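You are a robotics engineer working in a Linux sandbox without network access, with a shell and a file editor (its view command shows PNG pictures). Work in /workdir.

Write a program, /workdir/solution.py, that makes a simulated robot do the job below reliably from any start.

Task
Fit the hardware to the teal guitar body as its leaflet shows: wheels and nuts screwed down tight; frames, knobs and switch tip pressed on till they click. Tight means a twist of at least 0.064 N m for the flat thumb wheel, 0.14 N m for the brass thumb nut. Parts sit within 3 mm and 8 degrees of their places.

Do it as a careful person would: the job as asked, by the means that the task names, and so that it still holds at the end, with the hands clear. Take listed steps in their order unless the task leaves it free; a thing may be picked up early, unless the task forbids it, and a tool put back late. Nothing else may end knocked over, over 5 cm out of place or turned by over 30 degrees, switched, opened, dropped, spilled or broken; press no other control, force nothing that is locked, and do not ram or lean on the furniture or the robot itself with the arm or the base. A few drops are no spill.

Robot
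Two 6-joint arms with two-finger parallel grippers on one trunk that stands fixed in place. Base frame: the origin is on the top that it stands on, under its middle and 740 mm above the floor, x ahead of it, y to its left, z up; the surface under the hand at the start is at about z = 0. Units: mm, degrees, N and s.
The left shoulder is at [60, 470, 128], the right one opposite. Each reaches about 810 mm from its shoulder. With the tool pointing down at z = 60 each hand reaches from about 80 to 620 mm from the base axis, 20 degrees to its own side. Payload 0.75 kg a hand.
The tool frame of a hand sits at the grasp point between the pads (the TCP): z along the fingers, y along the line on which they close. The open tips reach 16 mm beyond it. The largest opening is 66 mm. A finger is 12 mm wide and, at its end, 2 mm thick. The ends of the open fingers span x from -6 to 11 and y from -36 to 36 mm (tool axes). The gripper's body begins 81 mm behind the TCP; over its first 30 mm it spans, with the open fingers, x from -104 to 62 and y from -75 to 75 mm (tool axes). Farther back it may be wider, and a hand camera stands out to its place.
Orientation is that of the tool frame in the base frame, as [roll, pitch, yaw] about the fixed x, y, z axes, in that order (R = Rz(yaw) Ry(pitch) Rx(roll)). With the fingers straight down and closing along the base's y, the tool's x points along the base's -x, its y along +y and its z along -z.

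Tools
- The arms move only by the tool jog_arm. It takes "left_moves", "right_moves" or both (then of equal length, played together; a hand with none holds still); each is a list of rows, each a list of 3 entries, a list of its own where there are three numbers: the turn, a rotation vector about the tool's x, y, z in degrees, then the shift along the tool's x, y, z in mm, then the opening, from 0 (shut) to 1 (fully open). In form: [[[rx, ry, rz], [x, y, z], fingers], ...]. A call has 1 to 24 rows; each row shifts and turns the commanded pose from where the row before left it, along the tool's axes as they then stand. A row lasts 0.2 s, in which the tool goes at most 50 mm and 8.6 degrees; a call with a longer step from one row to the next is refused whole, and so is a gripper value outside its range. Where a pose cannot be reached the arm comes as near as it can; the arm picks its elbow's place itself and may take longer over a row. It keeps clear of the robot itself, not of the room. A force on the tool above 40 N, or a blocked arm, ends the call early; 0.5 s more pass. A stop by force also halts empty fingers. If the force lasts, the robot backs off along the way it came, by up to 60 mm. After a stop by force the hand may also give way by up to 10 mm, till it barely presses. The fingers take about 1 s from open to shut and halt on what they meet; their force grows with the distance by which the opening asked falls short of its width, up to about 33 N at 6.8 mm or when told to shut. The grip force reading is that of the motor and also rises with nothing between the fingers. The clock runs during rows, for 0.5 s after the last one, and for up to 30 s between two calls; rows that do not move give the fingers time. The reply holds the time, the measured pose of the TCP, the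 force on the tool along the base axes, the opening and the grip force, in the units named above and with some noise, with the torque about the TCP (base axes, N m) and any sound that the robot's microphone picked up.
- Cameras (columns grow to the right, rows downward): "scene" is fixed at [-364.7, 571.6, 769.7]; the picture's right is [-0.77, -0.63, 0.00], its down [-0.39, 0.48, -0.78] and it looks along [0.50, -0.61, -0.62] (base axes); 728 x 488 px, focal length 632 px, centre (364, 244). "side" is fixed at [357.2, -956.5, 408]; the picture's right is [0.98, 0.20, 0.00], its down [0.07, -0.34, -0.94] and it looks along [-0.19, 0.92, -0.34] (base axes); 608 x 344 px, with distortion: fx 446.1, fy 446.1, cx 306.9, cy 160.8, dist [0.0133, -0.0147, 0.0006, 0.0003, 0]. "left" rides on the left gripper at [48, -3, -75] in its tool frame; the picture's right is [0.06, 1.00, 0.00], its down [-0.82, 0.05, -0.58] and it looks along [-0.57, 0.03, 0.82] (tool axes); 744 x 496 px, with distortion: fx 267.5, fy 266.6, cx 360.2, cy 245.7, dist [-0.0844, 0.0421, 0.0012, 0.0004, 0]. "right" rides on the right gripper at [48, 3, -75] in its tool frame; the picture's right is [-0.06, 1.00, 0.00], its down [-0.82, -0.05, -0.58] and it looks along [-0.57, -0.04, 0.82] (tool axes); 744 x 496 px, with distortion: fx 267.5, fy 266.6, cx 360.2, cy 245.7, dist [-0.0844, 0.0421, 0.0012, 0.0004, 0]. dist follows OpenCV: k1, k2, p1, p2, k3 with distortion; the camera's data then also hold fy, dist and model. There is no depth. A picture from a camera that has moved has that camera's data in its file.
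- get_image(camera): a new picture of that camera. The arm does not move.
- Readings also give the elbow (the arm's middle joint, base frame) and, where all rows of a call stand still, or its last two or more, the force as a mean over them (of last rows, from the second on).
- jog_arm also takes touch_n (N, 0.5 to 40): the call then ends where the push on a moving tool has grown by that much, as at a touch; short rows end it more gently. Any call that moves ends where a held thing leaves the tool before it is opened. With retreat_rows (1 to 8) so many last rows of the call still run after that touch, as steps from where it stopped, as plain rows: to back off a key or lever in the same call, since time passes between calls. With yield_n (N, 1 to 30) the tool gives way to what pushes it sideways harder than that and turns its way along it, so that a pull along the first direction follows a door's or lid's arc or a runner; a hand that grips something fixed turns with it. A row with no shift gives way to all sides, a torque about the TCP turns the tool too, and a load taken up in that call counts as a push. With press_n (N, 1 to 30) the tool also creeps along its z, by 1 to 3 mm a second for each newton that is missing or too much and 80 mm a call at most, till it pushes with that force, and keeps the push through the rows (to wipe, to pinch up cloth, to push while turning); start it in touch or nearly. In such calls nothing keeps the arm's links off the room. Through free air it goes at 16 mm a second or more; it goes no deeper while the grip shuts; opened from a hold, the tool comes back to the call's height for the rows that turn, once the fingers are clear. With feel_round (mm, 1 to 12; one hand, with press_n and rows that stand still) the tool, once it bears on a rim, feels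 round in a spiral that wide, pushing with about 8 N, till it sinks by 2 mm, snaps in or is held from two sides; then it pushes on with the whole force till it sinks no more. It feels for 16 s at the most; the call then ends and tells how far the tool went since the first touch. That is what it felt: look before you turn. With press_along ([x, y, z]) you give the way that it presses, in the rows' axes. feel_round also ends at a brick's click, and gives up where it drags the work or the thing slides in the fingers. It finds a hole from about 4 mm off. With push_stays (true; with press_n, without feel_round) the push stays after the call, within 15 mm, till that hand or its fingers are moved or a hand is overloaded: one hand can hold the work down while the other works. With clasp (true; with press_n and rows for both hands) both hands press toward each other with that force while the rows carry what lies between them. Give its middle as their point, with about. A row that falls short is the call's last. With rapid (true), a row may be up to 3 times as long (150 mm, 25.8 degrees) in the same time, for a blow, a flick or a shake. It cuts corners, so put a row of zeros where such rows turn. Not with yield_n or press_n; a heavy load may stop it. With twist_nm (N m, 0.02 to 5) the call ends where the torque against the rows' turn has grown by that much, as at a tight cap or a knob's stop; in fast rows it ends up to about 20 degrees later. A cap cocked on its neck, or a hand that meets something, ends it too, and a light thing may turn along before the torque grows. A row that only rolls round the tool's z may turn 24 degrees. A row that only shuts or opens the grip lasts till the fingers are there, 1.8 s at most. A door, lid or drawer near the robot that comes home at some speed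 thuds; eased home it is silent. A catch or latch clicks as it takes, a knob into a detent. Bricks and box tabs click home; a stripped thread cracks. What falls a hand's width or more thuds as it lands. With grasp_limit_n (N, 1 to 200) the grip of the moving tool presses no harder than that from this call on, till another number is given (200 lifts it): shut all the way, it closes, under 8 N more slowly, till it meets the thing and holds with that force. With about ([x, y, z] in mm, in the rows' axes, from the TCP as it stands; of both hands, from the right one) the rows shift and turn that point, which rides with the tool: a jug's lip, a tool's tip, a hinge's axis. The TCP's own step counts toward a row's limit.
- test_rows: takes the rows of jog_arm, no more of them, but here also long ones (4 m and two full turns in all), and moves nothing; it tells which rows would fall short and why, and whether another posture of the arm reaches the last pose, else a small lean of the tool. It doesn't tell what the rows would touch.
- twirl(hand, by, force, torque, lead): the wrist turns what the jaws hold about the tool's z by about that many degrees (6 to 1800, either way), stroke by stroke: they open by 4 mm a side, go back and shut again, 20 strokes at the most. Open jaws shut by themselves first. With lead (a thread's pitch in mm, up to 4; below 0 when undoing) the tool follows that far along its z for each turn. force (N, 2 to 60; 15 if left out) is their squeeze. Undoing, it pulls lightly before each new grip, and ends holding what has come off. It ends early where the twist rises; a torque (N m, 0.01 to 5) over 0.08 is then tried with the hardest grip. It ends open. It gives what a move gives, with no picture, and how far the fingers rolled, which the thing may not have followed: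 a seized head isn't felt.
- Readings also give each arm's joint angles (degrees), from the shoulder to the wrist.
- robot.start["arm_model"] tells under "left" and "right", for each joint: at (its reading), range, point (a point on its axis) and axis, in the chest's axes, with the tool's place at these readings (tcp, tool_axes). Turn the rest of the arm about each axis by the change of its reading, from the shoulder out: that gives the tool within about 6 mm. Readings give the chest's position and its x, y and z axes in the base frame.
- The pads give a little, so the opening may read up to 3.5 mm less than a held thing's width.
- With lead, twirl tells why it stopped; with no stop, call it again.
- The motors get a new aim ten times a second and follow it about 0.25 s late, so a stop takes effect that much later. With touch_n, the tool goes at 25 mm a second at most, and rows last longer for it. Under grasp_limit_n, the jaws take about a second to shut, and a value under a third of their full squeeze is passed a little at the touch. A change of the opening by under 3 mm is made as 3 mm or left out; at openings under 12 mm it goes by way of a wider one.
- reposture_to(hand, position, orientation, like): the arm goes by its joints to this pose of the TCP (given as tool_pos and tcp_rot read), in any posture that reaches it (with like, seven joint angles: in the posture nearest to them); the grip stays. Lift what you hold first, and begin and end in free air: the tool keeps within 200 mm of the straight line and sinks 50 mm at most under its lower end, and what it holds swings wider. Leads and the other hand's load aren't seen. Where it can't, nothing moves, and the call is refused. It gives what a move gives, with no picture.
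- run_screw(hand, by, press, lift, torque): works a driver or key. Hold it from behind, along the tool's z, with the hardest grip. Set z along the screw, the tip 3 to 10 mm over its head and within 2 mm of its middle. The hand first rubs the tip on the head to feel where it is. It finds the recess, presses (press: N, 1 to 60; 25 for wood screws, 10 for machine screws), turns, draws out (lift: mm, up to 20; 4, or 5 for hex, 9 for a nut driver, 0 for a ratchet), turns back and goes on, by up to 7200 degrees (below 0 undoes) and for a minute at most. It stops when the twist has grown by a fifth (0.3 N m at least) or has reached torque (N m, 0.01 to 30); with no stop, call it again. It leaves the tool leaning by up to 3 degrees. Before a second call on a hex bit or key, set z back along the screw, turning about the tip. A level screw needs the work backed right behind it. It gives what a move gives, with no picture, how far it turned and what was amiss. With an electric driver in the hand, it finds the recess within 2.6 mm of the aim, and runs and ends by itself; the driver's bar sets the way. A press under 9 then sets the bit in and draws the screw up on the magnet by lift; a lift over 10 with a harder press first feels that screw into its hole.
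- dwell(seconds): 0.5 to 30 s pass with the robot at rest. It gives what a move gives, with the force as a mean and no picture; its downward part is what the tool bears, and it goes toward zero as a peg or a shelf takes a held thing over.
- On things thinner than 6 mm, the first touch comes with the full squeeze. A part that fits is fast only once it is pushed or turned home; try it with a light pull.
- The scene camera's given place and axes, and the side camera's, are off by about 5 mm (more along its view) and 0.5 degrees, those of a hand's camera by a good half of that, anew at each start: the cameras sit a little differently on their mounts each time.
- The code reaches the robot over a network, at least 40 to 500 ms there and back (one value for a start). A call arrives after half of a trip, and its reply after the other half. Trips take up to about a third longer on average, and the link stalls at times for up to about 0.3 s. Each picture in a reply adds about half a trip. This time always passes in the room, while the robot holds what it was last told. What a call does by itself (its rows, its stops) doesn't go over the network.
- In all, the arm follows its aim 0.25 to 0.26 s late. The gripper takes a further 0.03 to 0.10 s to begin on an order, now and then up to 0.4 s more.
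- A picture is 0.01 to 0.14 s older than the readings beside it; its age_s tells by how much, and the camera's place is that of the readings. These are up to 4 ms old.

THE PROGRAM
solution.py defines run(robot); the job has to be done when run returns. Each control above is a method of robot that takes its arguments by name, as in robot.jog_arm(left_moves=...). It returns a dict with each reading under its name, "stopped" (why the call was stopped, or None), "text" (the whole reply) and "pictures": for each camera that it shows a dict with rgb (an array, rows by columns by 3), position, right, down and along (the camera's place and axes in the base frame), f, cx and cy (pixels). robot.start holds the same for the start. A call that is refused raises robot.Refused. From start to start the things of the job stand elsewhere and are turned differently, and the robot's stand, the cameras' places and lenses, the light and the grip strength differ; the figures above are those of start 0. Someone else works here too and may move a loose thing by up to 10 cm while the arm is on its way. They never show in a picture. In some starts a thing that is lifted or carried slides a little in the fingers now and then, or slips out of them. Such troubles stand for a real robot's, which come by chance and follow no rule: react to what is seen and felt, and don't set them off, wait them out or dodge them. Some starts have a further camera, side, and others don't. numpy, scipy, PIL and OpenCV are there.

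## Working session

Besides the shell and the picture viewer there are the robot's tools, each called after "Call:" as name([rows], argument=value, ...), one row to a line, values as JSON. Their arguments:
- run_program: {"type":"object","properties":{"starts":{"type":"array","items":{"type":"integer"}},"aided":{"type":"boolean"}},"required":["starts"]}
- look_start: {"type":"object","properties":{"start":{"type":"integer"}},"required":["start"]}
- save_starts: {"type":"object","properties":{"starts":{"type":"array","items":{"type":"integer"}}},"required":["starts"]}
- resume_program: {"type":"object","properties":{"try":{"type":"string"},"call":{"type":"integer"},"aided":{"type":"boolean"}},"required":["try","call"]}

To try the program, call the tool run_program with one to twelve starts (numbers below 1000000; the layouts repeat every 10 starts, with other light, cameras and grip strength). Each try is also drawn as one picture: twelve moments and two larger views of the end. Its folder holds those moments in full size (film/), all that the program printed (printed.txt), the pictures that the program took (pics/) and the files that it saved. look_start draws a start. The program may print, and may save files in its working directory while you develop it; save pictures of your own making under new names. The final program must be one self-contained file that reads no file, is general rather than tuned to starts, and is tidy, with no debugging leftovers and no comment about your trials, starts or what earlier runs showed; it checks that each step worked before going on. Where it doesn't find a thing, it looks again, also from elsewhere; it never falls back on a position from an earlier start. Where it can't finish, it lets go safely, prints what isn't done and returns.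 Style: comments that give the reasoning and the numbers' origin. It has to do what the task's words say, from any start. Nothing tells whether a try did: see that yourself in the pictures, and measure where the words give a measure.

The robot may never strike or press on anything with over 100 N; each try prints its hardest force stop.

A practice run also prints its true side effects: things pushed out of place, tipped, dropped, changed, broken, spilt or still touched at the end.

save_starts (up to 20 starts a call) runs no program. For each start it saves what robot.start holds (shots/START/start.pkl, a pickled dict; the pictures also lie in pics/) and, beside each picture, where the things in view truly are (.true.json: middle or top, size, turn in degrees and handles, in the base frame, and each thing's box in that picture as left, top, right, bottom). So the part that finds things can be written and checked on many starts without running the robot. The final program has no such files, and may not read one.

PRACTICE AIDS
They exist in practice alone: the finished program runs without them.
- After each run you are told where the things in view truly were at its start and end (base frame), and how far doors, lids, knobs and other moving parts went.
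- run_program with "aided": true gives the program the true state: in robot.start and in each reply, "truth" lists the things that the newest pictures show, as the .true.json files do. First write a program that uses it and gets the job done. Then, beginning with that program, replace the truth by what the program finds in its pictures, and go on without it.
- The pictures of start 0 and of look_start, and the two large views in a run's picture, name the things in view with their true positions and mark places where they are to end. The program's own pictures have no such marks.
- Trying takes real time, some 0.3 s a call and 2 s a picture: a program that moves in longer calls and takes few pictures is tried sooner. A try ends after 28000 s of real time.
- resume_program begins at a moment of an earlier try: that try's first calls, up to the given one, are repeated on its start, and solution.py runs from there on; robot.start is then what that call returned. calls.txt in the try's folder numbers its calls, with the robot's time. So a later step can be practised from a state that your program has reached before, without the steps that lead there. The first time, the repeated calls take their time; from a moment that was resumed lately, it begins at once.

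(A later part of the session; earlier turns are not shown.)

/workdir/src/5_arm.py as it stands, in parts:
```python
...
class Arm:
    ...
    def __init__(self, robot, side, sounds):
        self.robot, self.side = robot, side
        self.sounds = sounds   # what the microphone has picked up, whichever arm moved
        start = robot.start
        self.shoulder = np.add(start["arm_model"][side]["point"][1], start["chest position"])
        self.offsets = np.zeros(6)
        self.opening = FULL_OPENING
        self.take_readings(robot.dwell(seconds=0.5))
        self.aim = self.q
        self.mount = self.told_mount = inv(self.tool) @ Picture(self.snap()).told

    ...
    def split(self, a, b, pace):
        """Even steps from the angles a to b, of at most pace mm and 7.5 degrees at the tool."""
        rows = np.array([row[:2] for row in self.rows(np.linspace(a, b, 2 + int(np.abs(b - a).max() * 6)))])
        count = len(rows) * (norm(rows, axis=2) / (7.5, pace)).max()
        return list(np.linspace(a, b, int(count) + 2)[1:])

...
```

Call:
run_program(starts=[240,241,242,243,244,245,246,247])

```text
start 240: the program ran to its end; ended at 1595 s after 1226 calls; force stops 0; side effects: none; picture: runs/046_start240/film.png
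truly, at the start (base frame, mm): silver pickup middle [85.0, 195.0, 17.0], turned 68.0 degrees; black pickup middle [299.0, 230.0, 17.0], turned -29.0 degrees; silver bridge middle [535.0, -346.0, 7.0], turned 93.0 degrees; black tailpiece middle [76.0, -309.0, 6.0], turned -106.0 degrees; black switch ring middle [432.0, 236.0, 16.0], turned -91.0 degrees; white pickguard middle [432.0, 341.0, 16.0], turned -91.0 degrees; cream pickup frame middle [195.0, 278.0, 5.0], turned -61.0 degrees; cream pickup frame middle [315.0, 327.0, 5.0], turned -68.0 degrees; flat thumb wheel middle [363.0, -299.0, 15.0], turned -94.0 degrees; brass thumb nut middle [266.0, -422.0, 6.0], turned -98.0 degrees; flat thumb wheel middle [418.0, -302.0, 15.0], turned -94.0 degrees; brass thumb nut middle [332.0, -426.0, 12.0], turned 137.0 degrees; gold guitar knob middle [191.0, -454.0, 8.0], turned -104.0 degrees; gold guitar knob middle [245.0, -258.0, 8.0], turned -179.0 degrees; black guitar knob middle [138.0, -103.0, 8.0], turned 57.0 degrees; black guitar knob middle [520.0, -270.0, 8.0], turned 73.0 degrees
truly, at the end (base frame, mm): silver pickup middle [340.0, 28.0, 41.0], turned -89.0 degrees; black pickup middle [340.0, -58.0, 41.0], turned 91.0 degrees; silver bridge middle [339.0, -105.0, 59.0], turned 90.0 degrees; black tailpiece middle [339.0, -153.0, 51.0], turned 90.0 degrees; black switch ring middle [429.0, 98.0, 44.0], turned -45.0 degrees; white pickguard middle [264.0, 43.0, 51.0], turned -90.0 degrees; cream pickup frame middle [340.0, -58.0, 47.0], turned 92.0 degrees; cream pickup frame middle [340.0, 28.0, 47.0], turned -89.0 degrees; flat thumb wheel middle [377.0, -104.0, 49.0], turned -77.0 degrees; brass thumb nut middle [381.0, -152.0, 63.0], turned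 -85.0 degrees; flat thumb wheel middle [303.0, -104.0, 49.0], turned -63.0 degrees; brass thumb nut middle [299.0, -152.0, 63.0], turned 153.0 degrees; gold guitar knob middle [230.0, -94.0, 52.0], turned -45.0 degrees; gold guitar knob middle [250.0, -48.0, 52.0], turned 171.0 degrees; black guitar knob middle [257.0, -188.0, 52.0], turned 131.0 degrees; black guitar knob middle [233.0, -143.0, 52.0], turned 124.0 degrees

start 241: the program ran to its end; ended at 1597 s after 1132 calls; force stops 0; side effects: none; picture: runs/046_start241/film.png
truly, at the start (base frame, mm): silver pickup middle [317.0, 229.0, 17.0], turned -28.0 degrees; black pickup middle [203.0, 268.0, 17.0], turned -9.0 degrees; silver bridge middle [135.0, -20.0, 7.0], turned 168.0 degrees; black tailpiece middle [255.0, -274.0, 6.0], turned -74.0 degrees; black switch ring middle [450.0, 240.0, 16.0], turned -90.0 degrees; white pickguard middle [448.0, 345.0, 16.0], turned -90.0 degrees; cream pickup frame middle [558.0, 315.0, 5.0], turned 170.0 degrees; cream pickup frame middle [293.0, 336.0, 5.0], turned -142.0 degrees; flat thumb wheel middle [355.0, -311.0, 15.0], turned -92.0 degrees; brass thumb nut middle [544.0, -246.0, 6.0], turned -36.0 degrees; flat thumb wheel middle [410.0, -313.0, 15.0], turned -92.0 degrees; brass thumb nut middle [72.0, -254.0, 6.0], turned 99.0 degrees; gold guitar knob middle [604.0, -350.0, 8.0], turned -155.0 degrees; gold guitar knob middle [47.0, -192.0, 8.0], turned -124.0 degrees; black guitar knob middle [133.0, -267.0, 8.0], turned -155.0 degrees; black guitar knob middle [521.0, -364.0, 8.0], turned -93.0 degrees
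truly, at the end (base frame, mm): silver pickup middle [337.0, 25.0, 41.0], turned 89.0 degrees; black pickup middle [336.0, -61.0, 41.0], turned -90.0 degrees; silver bridge middle [335.0, -108.0, 59.0], turned -91.0 degrees; black tailpiece middle [334.0, -156.0, 51.0], turned 89.0 degrees; black switch ring middle [429.0, 94.0, 44.0], turned -45.0 degrees; white pickguard middle [262.0, 40.0, 51.0], turned -91.0 degrees; cream pickup frame middle [336.0, -61.0, 47.0], turned -90.0 degrees; cream pickup frame middle [338.0, 25.0, 47.0], turned -91.0 degrees; flat thumb wheel middle [372.0, -108.0, 49.0], turned -68.0 degrees; brass thumb nut middle [376.0, -156.0, 63.0], turned 82.0 degrees; flat thumb wheel middle [298.0, -107.0, 49.0], turned -56.0 degrees; brass thumb nut middle [294.0, -155.0, 63.0], turned 30.0 degrees; gold guitar knob middle [246.0, -50.0, 52.0], turned 40.0 degrees; gold guitar knob middle [226.0, -96.0, 52.0], turned -122.0 degrees; black guitar knob middle [251.0, -190.0, 52.0], turned -171.0 degrees; black guitar knob middle [228.0, -145.0, 52.0], turned -63.0 degrees

start 242: the program ran to its end; ended at 1605 s after 1052 calls; force stops 0; side effects: none; picture: runs/046_start242/film.png
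truly, at the start (base frame, mm): silver pickup middle [120.0, 267.0, 17.0], turned -97.0 degrees; black pickup middle [390.0, 264.0, 17.0], turned 2.0 degrees; silver bridge middle [71.0, -316.0, 7.0], turned -71.0 degrees; black tailpiece middle [250.0, -329.0, 6.0], turned -86.0 degrees; black switch ring middle [496.0, 251.0, 16.0], turned -88.0 degrees; white pickguard middle [490.0, 356.0, 16.0], turned -88.0 degrees; cream pickup frame middle [109.0, -3.0, 5.0], turned -113.0 degrees; cream pickup frame middle [276.0, 237.0, 5.0], turned -67.0 degrees; flat thumb wheel middle [365.0, -305.0, 15.0], turned -90.0 degrees; brass thumb nut middle [328.0, -373.0, 6.0], turned 16.0 degrees; flat thumb wheel middle [420.0, -305.0, 15.0], turned -90.0 degrees; brass thumb nut middle [180.0, -263.0, 6.0], turned -74.0 degrees; gold guitar knob middle [520.0, -454.0, 8.0], turned 127.0 degrees; gold guitar knob middle [136.0, -186.0, 8.0], turned -154.0 degrees; black guitar knob middle [545.0, -349.0, 8.0], turned 35.0 degrees; black guitar knob middle [183.0, -383.0, 8.0], turned 148.0 degrees
truly, at the end (base frame, mm): silver pickup middle [339.0, 28.0, 41.0], turned -90.0 degrees; black pickup middle [339.0, -58.0, 41.0], turned -90.0 degrees; silver bridge middle [338.0, -105.0, 59.0], turned -89.0 degrees; black tailpiece middle [338.0, -153.0, 51.0], turned -90.0 degrees; black switch ring middle [429.0, 97.0, 44.0], turned -42.0 degrees; white pickguard middle [264.0, 42.0, 51.0], turned -91.0 degrees; cream pickup frame middle [339.0, -59.0, 47.0], turned -90.0 degrees; cream pickup frame middle [340.0, 27.0, 47.0], turned -90.0 degrees; flat thumb wheel middle [376.0, -105.0, 49.0], turned -68.0 degrees; brass thumb nut middle [379.0, -153.0, 63.0], turned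 51.0 degrees; flat thumb wheel middle [302.0, -104.0, 49.0], turned -53.0 degrees; brass thumb nut middle [297.0, -152.0, 63.0], turned -91.0 degrees; gold guitar knob middle [249.0, -48.0, 52.0], turned -159.0 degrees; gold guitar knob middle [229.0, -94.0, 52.0], turned -64.0 degrees; black guitar knob middle [231.0, -143.0, 52.0], turned 19.0 degrees; black guitar knob middle [255.0, -188.0, 52.0], turned -130.0 degrees

start 243: the program ran to its end; ended at 1623 s after 1198 calls; force stops 0; side effects: none; picture: runs/046_start243/film.png
truly, at the start (base frame, mm): silver pickup middle [136.0, 221.0, 17.0], turned -84.0 degrees; black pickup middle [259.0, 302.0, 17.0], turned -7.0 degrees; silver bridge middle [537.0, -322.0, 7.0], turned -69.0 degrees; black tailpiece middle [242.0, -353.0, 6.0], turned -96.0 degrees; black switch ring middle [434.0, 235.0, 16.0], turned -93.0 degrees; white pickguard middle [438.0, 340.0, 16.0], turned -93.0 degrees; cream pickup frame middle [345.0, 242.0, 5.0], turned -91.0 degrees; cream pickup frame middle [566.0, 279.0, 5.0], turned 84.0 degrees; flat thumb wheel middle [365.0, -305.0, 15.0], turned -90.0 degrees; brass thumb nut middle [283.0, -399.0, 6.0], turned 103.0 degrees; flat thumb wheel middle [420.0, -305.0, 15.0], turned -90.0 degrees; brass thumb nut middle [231.0, -453.0, 6.0], turned 74.0 degrees; gold guitar knob middle [133.0, -142.0, 8.0], turned 61.0 degrees; gold guitar knob middle [291.0, -302.0, 8.0], turned -88.0 degrees; black guitar knob middle [9.0, -281.0, 8.0], turned -73.0 degrees; black guitar knob middle [36.0, -175.0, 8.0], turned -143.0 degrees
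truly, at the end (base frame, mm): silver pickup middle [339.0, 28.0, 41.0], turned -90.0 degrees; black pickup middle [339.0, -58.0, 41.0], turned -89.0 degrees; silver bridge middle [339.0, -105.0, 59.0], turned -90.0 degrees; black tailpiece middle [339.0, -153.0, 51.0], turned -90.0 degrees; black switch ring middle [430.0, 97.0, 44.0], turned -49.0 degrees; white pickguard middle [264.0, 43.0, 51.0], turned -90.0 degrees; cream pickup frame middle [339.0, -58.0, 47.0], turned 92.0 degrees; cream pickup frame middle [340.0, 28.0, 47.0], turned 90.0 degrees; flat thumb wheel middle [376.0, -105.0, 49.0], turned -65.0 degrees; brass thumb nut middle [298.0, -152.0, 63.0], turned 118.0 degrees; flat thumb wheel middle [302.0, -104.0, 49.0], turned -53.0 degrees; brass thumb nut middle [380.0, -153.0, 63.0], turned 93.0 degrees; gold guitar knob middle [229.0, -94.0, 52.0], turned 135.0 degrees; gold guitar knob middle [249.0, -48.0, 52.0], turned -58.0 degrees; black guitar knob middle [256.0, -188.0, 52.0], turned -149.0 degrees; black guitar knob middle [232.0, -143.0, 52.0], turned -123.0 degrees

start 244: the program ran to its end; ended at 1579 s after 1069 calls; force stops 0; side effects: none; picture: runs/046_start244/film.png
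truly, at the start (base frame, mm): silver pickup middle [112.0, 203.0, 17.0], turned 78.0 degrees; black pickup middle [263.0, 373.0, 17.0], turned -59.0 degrees; silver bridge middle [294.0, -290.0, 7.0], turned -63.0 degrees; black tailpiece middle [552.0, -360.0, 6.0], turned 5.0 degrees; black switch ring middle [479.0, 267.0, 16.0], turned -116.0 degrees; white pickguard middle [524.0, 362.0, 16.0], turned -116.0 degrees; cream pickup frame middle [354.0, 309.0, 5.0], turned 6.0 degrees; cream pickup frame middle [218.0, 280.0, 5.0], turned 65.0 degrees; flat thumb wheel middle [381.0, -333.0, 15.0], turned -91.0 degrees; brass thumb nut middle [206.0, -387.0, 6.0], turned 111.0 degrees; flat thumb wheel middle [436.0, -333.0, 15.0], turned -91.0 degrees; brass thumb nut middle [437.0, -433.0, 12.0], turned 139.0 degrees; gold guitar knob middle [118.0, -204.0, 8.0], turned 89.0 degrees; gold guitar knob middle [45.0, -307.0, 8.0], turned 28.0 degrees; black guitar knob middle [312.0, -416.0, 8.0], turned 13.0 degrees; black guitar knob middle [152.0, -317.0, 8.0], turned 23.0 degrees
truly, at the end (base frame, mm): silver pickup middle [340.0, 28.0, 41.0], turned -90.0 degrees; black pickup middle [339.0, -58.0, 41.0], turned 91.0 degrees; silver bridge middle [340.0, -104.0, 59.0], turned -90.0 degrees; black tailpiece middle [339.0, -153.0, 51.0], turned -90.0 degrees; black switch ring middle [429.0, 98.0, 44.0], turned 140.0 degrees; white pickguard middle [264.0, 42.0, 51.0], turned -91.0 degrees; cream pickup frame middle [339.0, -58.0, 47.0], turned -88.0 degrees; cream pickup frame middle [340.0, 28.0, 47.0], turned 90.0 degrees; flat thumb wheel middle [376.0, -105.0, 49.0], turned -68.0 degrees; brass thumb nut middle [380.0, -153.0, 63.0], turned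 72.0 degrees; flat thumb wheel middle [302.0, -104.0, 49.0], turned -55.0 degrees; brass thumb nut middle [298.0, -152.0, 63.0], turned 121.0 degrees; gold guitar knob middle [249.0, -48.0, 52.0], turned -152.0 degrees; gold guitar knob middle [229.0, -94.0, 52.0], turned 103.0 degrees; black guitar knob middle [232.0, -143.0, 52.0], turned 71.0 degrees; black guitar knob middle [256.0, -188.0, 52.0], turned 38.0 degrees

start 245: the program ran to its end; ended at 1417 s after 1094 calls; force stops 0; side effects: none; picture: runs/046_start245/film.png
truly, at the start (base frame, mm): silver pickup middle [330.0, 239.0, 17.0], turned -125.0 degrees; black pickup middle [316.0, 393.0, 17.0], turned -52.0 degrees; silver bridge middle [131.0, -138.0, 7.0], turned 157.0 degrees; black tailpiece middle [515.0, -398.0, 6.0], turned 144.0 degrees; black switch ring middle [438.0, 228.0, 16.0], turned -88.0 degrees; white pickguard middle [433.0, 333.0, 16.0], turned -88.0 degrees; cream pickup frame middle [585.0, 360.0, 5.0], turned -134.0 degrees; cream pickup frame middle [147.0, 273.0, 5.0], turned 6.0 degrees; flat thumb wheel middle [365.0, -305.0, 15.0], turned -90.0 degrees; brass thumb nut middle [333.0, -441.0, 10.0], turned 66.0 degrees; flat thumb wheel middle [420.0, -305.0, 15.0], turned -90.0 degrees; brass thumb nut middle [523.0, -179.0, 6.0], turned -91.0 degrees; gold guitar knob middle [221.0, -373.0, 8.0], turned 99.0 degrees; gold guitar knob middle [154.0, -292.0, 8.0], turned 107.0 degrees; black guitar knob middle [213.0, -268.0, 8.0], turned -172.0 degrees; black guitar knob middle [261.0, -317.0, 8.0], turned 140.0 degrees
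truly, at the end (base frame, mm): silver pickup middle [339.0, 28.0, 41.0], turned -90.0 degrees; black pickup middle [339.0, -58.0, 41.0], turned 91.0 degrees; silver bridge middle [339.0, -105.0, 59.0], turned 90.0 degrees; black tailpiece middle [339.0, -153.0, 51.0], turned 90.0 degrees; black switch ring middle [430.0, 97.0, 44.0], turned -43.0 degrees; white pickguard middle [264.0, 42.0, 51.0], turned -91.0 degrees; cream pickup frame middle [339.0, -58.0, 47.0], turned -88.0 degrees; cream pickup frame middle [340.0, 28.0, 47.0], turned 89.0 degrees; flat thumb wheel middle [376.0, -104.0, 49.0], turned -71.0 degrees; brass thumb nut middle [298.0, -152.0, 63.0], turned 66.0 degrees; flat thumb wheel middle [302.0, -104.0, 49.0], turned -51.0 degrees; brass thumb nut middle [380.0, -152.0, 63.0], turned -173.0 degrees; gold guitar knob middle [229.0, -94.0, 52.0], turned 172.0 degrees; gold guitar knob middle [249.0, -48.0, 52.0], turned 120.0 degrees; black guitar knob middle [256.0, -188.0, 52.0], turned -142.0 degrees; black guitar knob middle [232.0, -143.0, 52.0], turned 169.0 degrees

start 246: the program ran to its end; ended at 1790 s after 1178 calls; force stops 0; side effects: none; picture: runs/046_start246/film.png
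truly, at the start (base frame, mm): silver pickup middle [227.0, 370.0, 17.0], turned 91.0 degrees; black pickup middle [566.0, 330.0, 17.0], turned 13.0 degrees; silver bridge middle [89.0, -123.0, 7.0], turned 156.0 degrees; black tailpiece middle [322.0, -268.0, 6.0], turned -101.0 degrees; black switch ring middle [367.0, 238.0, 16.0], turned -116.0 degrees; white pickguard middle [411.0, 333.0, 16.0], turned -116.0 degrees; cream pickup frame middle [113.0, 111.0, 5.0], turned -130.0 degrees; cream pickup frame middle [69.0, 235.0, 5.0], turned -50.0 degrees; flat thumb wheel middle [362.0, -347.0, 15.0], turned -82.0 degrees; brass thumb nut middle [516.0, -291.0, 6.0], turned -20.0 degrees; flat thumb wheel middle [416.0, -339.0, 15.0], turned -82.0 degrees; brass thumb nut middle [557.0, -419.0, 6.0], turned -85.0 degrees; gold guitar knob middle [155.0, -223.0, 8.0], turned -96.0 degrees; gold guitar knob middle [285.0, -445.0, 8.0], turned -165.0 degrees; black guitar knob middle [27.0, -316.0, 8.0], turned 139.0 degrees; black guitar knob middle [267.0, -354.0, 8.0], turned -40.0 degrees
truly, at the end (base frame, mm): silver pickup middle [339.0, 28.0, 41.0], turned 91.0 degrees; black pickup middle [339.0, -58.0, 41.0], turned 90.0 degrees; silver bridge middle [338.0, -105.0, 59.0], turned 90.0 degrees; black tailpiece middle [338.0, -153.0, 51.0], turned -90.0 degrees; black switch ring middle [429.0, 97.0, 44.0], turned -41.0 degrees; white pickguard middle [264.0, 42.0, 51.0], turned -91.0 degrees; cream pickup frame middle [339.0, -58.0, 47.0], turned 90.0 degrees; cream pickup frame middle [339.0, 28.0, 47.0], turned 92.0 degrees; flat thumb wheel middle [376.0, -105.0, 49.0], turned -68.0 degrees; brass thumb nut middle [380.0, -153.0, 63.0], turned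 127.0 degrees; flat thumb wheel middle [302.0, -104.0, 49.0], turned -39.0 degrees; brass thumb nut middle [298.0, -152.0, 63.0], turned -45.0 degrees; gold guitar knob middle [249.0, -48.0, 52.0], turned -95.0 degrees; gold guitar knob middle [229.0, -94.0, 52.0], turned -61.0 degrees; black guitar knob middle [255.0, -188.0, 52.0], turned -178.0 degrees; black guitar knob middle [232.0, -143.0, 52.0], turned -12.0 degrees

start 247: the program ran to its end; ended at 1514 s after 1154 calls; force stops 0; side effects: none; picture: runs/046_start247/film.png
truly, at the start (base frame, mm): silver pickup middle [244.0, 285.0, 17.0], turned -107.0 degrees; black pickup middle [29.0, 142.0, 17.0], turned -146.0 degrees; silver bridge middle [254.0, -284.0, 7.0], turned -100.0 degrees; black tailpiece middle [256.0, -332.0, 6.0], turned -89.0 degrees; black switch ring middle [453.0, 262.0, 16.0], turned -96.0 degrees; white pickguard middle [463.0, 366.0, 16.0], turned -96.0 degrees; cream pickup frame middle [352.0, 229.0, 5.0], turned -86.0 degrees; cream pickup frame middle [336.0, 323.0, 5.0], turned -174.0 degrees; flat thumb wheel middle [377.0, -333.0, 15.0], turned -80.0 degrees; brass thumb nut middle [72.0, -223.0, 6.0], turned 127.0 degrees; flat thumb wheel middle [432.0, -324.0, 15.0], turned -80.0 degrees; brass thumb nut middle [423.0, -446.0, 12.0], turned -120.0 degrees; gold guitar knob middle [546.0, -351.0, 8.0], turned -14.0 degrees; gold guitar knob middle [268.0, -444.0, 8.0], turned -33.0 degrees; black guitar knob middle [151.0, -120.0, 8.0], turned 11.0 degrees; black guitar knob middle [189.0, -380.0, 8.0], turned -100.0 degrees
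truly, at the end (base frame, mm): silver pickup middle [339.0, 28.0, 41.0], turned -90.0 degrees; black pickup middle [339.0, -58.0, 41.0], turned 91.0 degrees; silver bridge middle [340.0, -104.0, 59.0], turned -91.0 degrees; black tailpiece middle [340.0, -153.0, 51.0], turned -91.0 degrees; black switch ring middle [429.0, 98.0, 44.0], turned -51.0 degrees; white pickguard middle [264.0, 42.0, 51.0], turned -90.0 degrees; cream pickup frame middle [340.0, 28.0, 47.0], turned -89.0 degrees; cream pickup frame middle [339.0, -58.0, 47.0], turned 92.0 degrees; flat thumb wheel middle [377.0, -104.0, 49.0], turned -65.0 degrees; brass thumb nut middle [381.0, -152.0, 63.0], turned 142.0 degrees; flat thumb wheel middle [303.0, -104.0, 49.0], turned -52.0 degrees; brass thumb nut middle [299.0, -152.0, 63.0], turned -67.0 degrees; gold guitar knob middle [250.0, -48.0, 52.0], turned 77.0 degrees; gold guitar knob middle [230.0, -94.0, 52.0], turned 43.0 degrees; black guitar knob middle [233.0, -143.0, 52.0], turned 113.0 degrees; black guitar knob middle [257.0, -188.0, 52.0], turned -25.0 degrees
```

```bash
cd /workdir; ls runs/046_start240 runs/046_start240/film | head -30; for s in 240 241 242 243 244 245 246 247; do echo "== $s printed: $(wc -c < runs/046_start$s/printed.txt)"; done; head -5 runs/046_start240/calls.txt | cut -c1-300; grep -c "" runs/046_start240/calls.txt; grep -h -o -i "left the tool\|thud\|crack\|snap\|click\|pop" runs/046_start240/calls.txt | sort | uniq -c
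```

```text
runs/046_start240:
calls.txt
film
film.png
pics
printed.txt
solution.py

runs/046_start240/film:
00_0s.png
01_49s.png
02_87s.png
03_174s.png
04_245s.png
05_388s.png
06_541s.png
07_789s.png
08_927s.png
09_1141s.png
10_1335s.png
11_1595s.png
== 240 printed: 0
== 241 printed: 0
== 242 printed: 0
== 243 printed: 0
== 244 printed: 0
== 245 printed: 0
== 246 printed: 0
== 247 printed: 0
1 1.1 s dwell
2 1.2 s get_image
3 2.3 s dwell
4 2.4 s get_image
5 2.5 s get_image
1226
```

View /workdir/runs/046_start246/film.png

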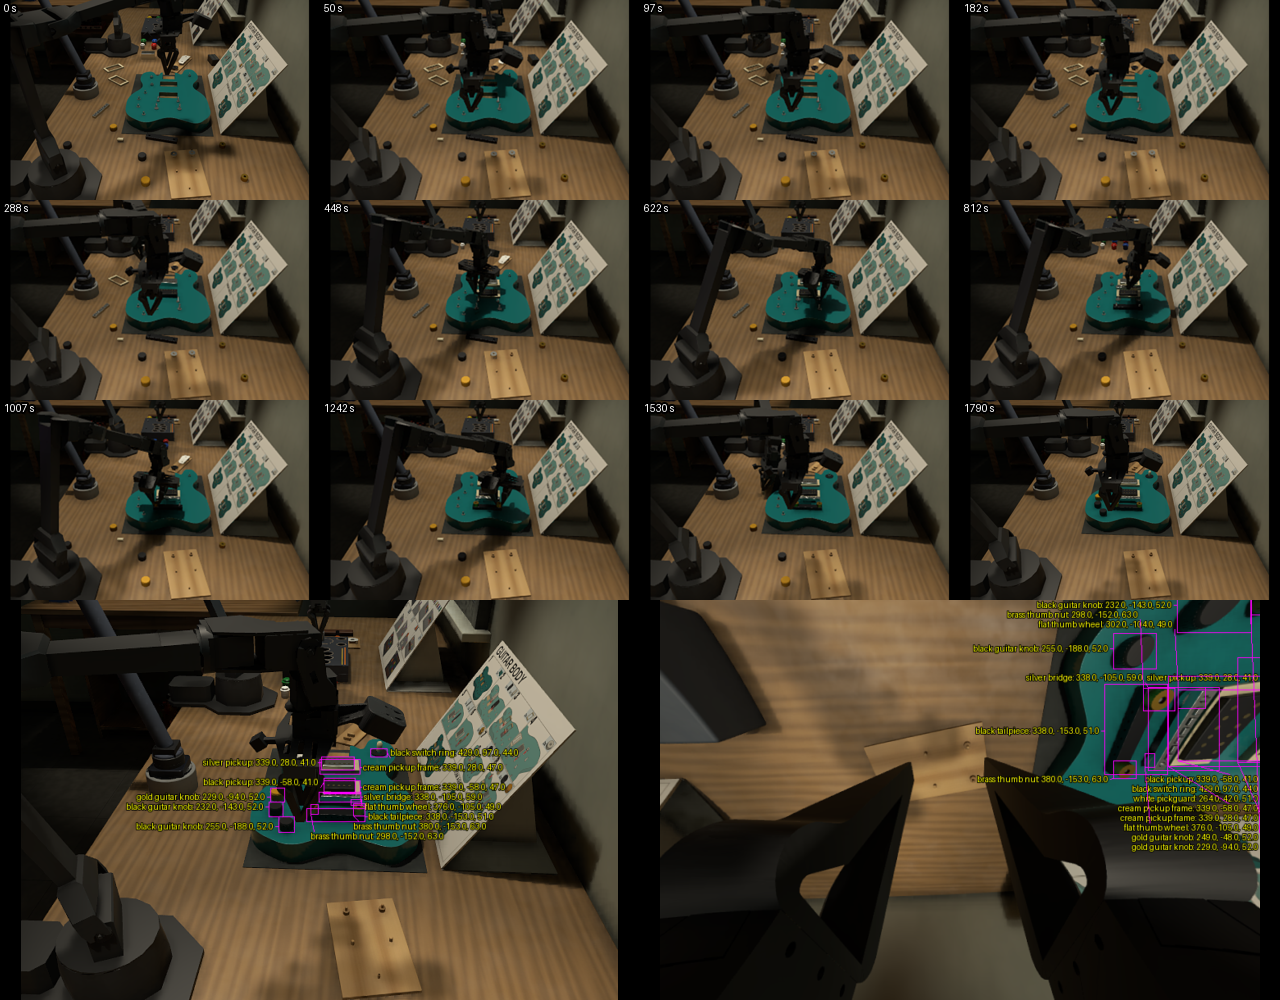

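```bash
cd /workdir && ls runs/046_start240/pics | tail -6; ls runs/046_start240/pics | wc -l; cat > tmp/tips.py <<'EOF'
import sys,glob,json,cv2,numpy as np
out=[]
for run in sys.argv[1:]:
    best=None
    files=sorted(glob.glob(f'runs/{run}/pics/*_right.json'),key=lambda f:int(f.split('/')[-1].split('_')[0]))[-12:]
    for f in files:
        d=json.load(open(f)); p=np.array([429,97,62.])-d['position']
        x,y,z=(p@np.array(d[k]) for k in('right','down','along'))
        if z<=0: continue
        u,v=d['cx']+d['f']*x/z*0.97,d['cy']+d['f']*y/z*0.97
        s=min(u,744-u,v,496-v)
        if best is None or s>best[0]: best=(s,f,u,v)
    last=sorted(glob.glob(f'runs/{run}/film/*.png'))[-1]
    im=cv2.imread(last)
    a=np.zeros((240,240,3),np.uint8)
    if best:
        g=glob.glob(best[1][:-5]+'.png')+glob.glob(best[1][:-5]+'.jpg')
        b=np.pad(cv2.imread(g[0]),((200,200),(200,200),(0,0))); u,v=int(np.clip(best[2],-100,844))+200,int(np.clip(best[3],-100,596))+200
        a=cv2.resize(b[v-60:v+60,u-60:u+60],(240,240),interpolation=cv2.INTER_CUBIC)
    h,w=im.shape[:2]
    c=cv2.resize(im[int(h*.28):int(h*.28)+int(w*.3),int(w*.4):int(w*.7)],(240,240),interpolation=cv2.INTER_CUBIC)
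    t=np.vstack([a,c]); t=(255*(t/255.)**0.7).astype(np.uint8); cv2.putText(t,run[-3:],(4,18),0,0.6,(0,255,255),2); out.append(t)
while len(out)%4: out.append(0*out[0])
cv2.imwrite('tmp/tips.png',np.vstack([np.hstack(out[i:i+4]) for i in range(0,len(out),4)]))
EOF
python3 tmp/tips.py 046_start24{0,1,2,3,4,5,6,7}
```

```text
983_left.json
983_left.png
995_left.json
995_left.png
998_left.json
998_left.png
452
```

View /workdir/tmp/tips.png

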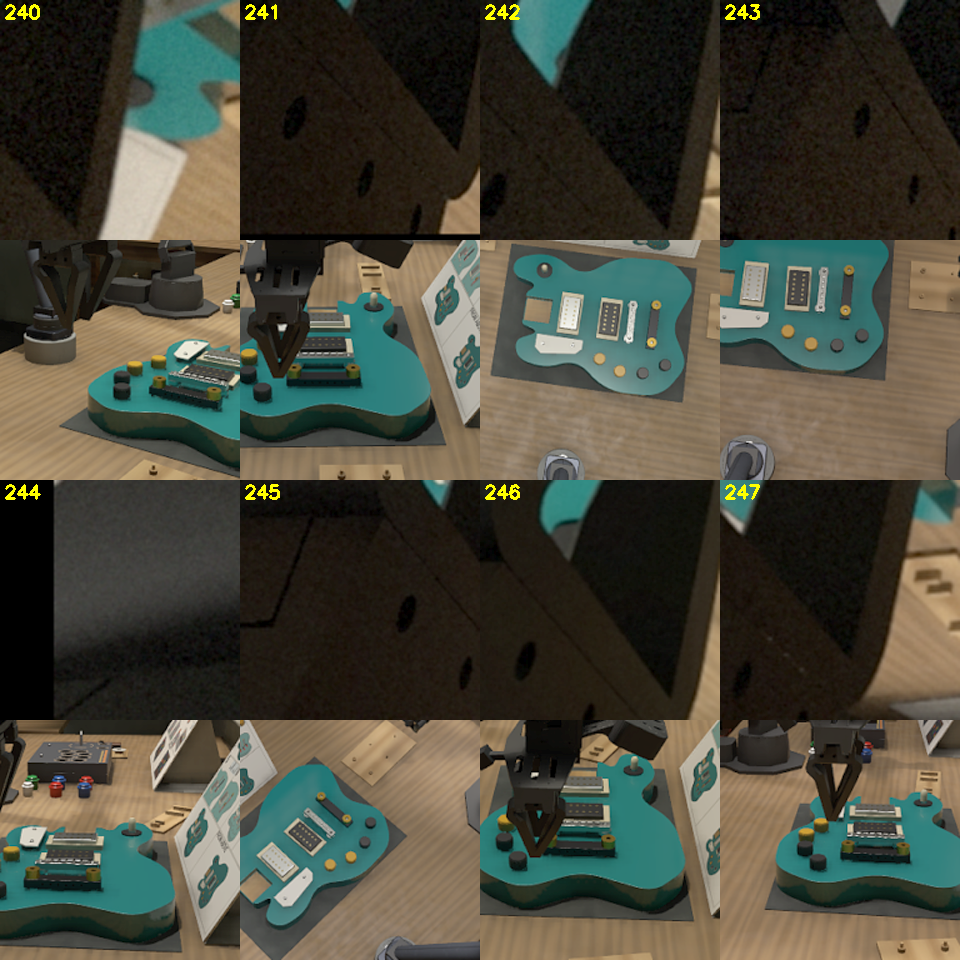

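```bash
cd /workdir && cat > tmp/tips.py <<'EOF'
import sys,glob,cv2,numpy as np
out=[]
for run in sys.argv[1:]:
    im=cv2.imread(sorted(glob.glob(f'runs/{run}/film/*.png'))[-1]); f=im.astype(float)+3
    m=((f[...,1]>1.6*f[...,2])&(f[...,0]>1.4*f[...,2])).astype(np.uint8)
    m=cv2.morphologyEx(m,cv2.MORPH_OPEN,np.ones((3,3))); m=cv2.dilate(m,np.ones((7,7)))
    n,l,st,_=cv2.connectedComponentsWithStats(m); x,y,w,h=st[1+st[1:,4].argmax(),:4]
    r=int(max(w,h)*0.62); b=np.pad(im,((r,r),(r,r),(0,0))); cx,cy=x+w//2+r,y+h//2+r
    t=cv2.resize(b[cy-r:cy+r,cx-r:cx+r],(400,400),interpolation=cv2.INTER_CUBIC)
    t=(255*(t/255.)**0.7).astype(np.uint8); cv2.putText(t,run[-3:],(4,18),0,0.6,(0,255,255),2); out.append(t)
while len(out)%4: out.append(0*out[0])
cv2.imwrite('tmp/tips.png',np.vstack([np.hstack(out[i:i+4]) for i in range(0,len(out),4)]))
EOF
python3 tmp/tips.py 046_start24{0,1,2,3,4,5,6,7}
```

```text
(no output)
```

View /workdir/tmp/tips.png

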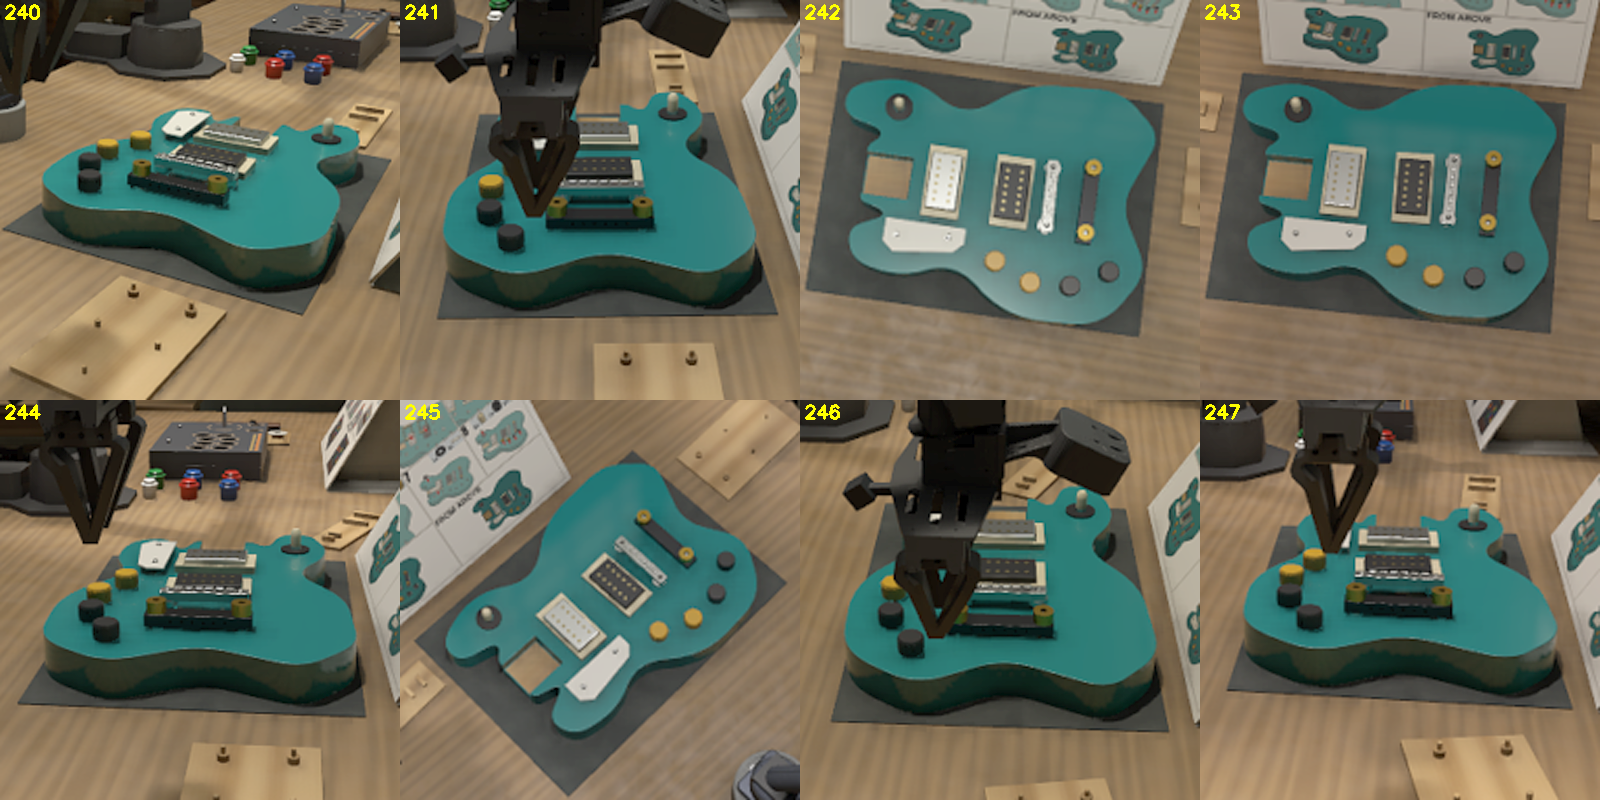

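```bash
cd /workdir && md5sum solution.py; df -h /workdir | tail -1
```

```text
9310b4c21da6e3e3a55dfef7251a47d0  solution.py
/dev/vda        252G   38G   45G  46% /
```

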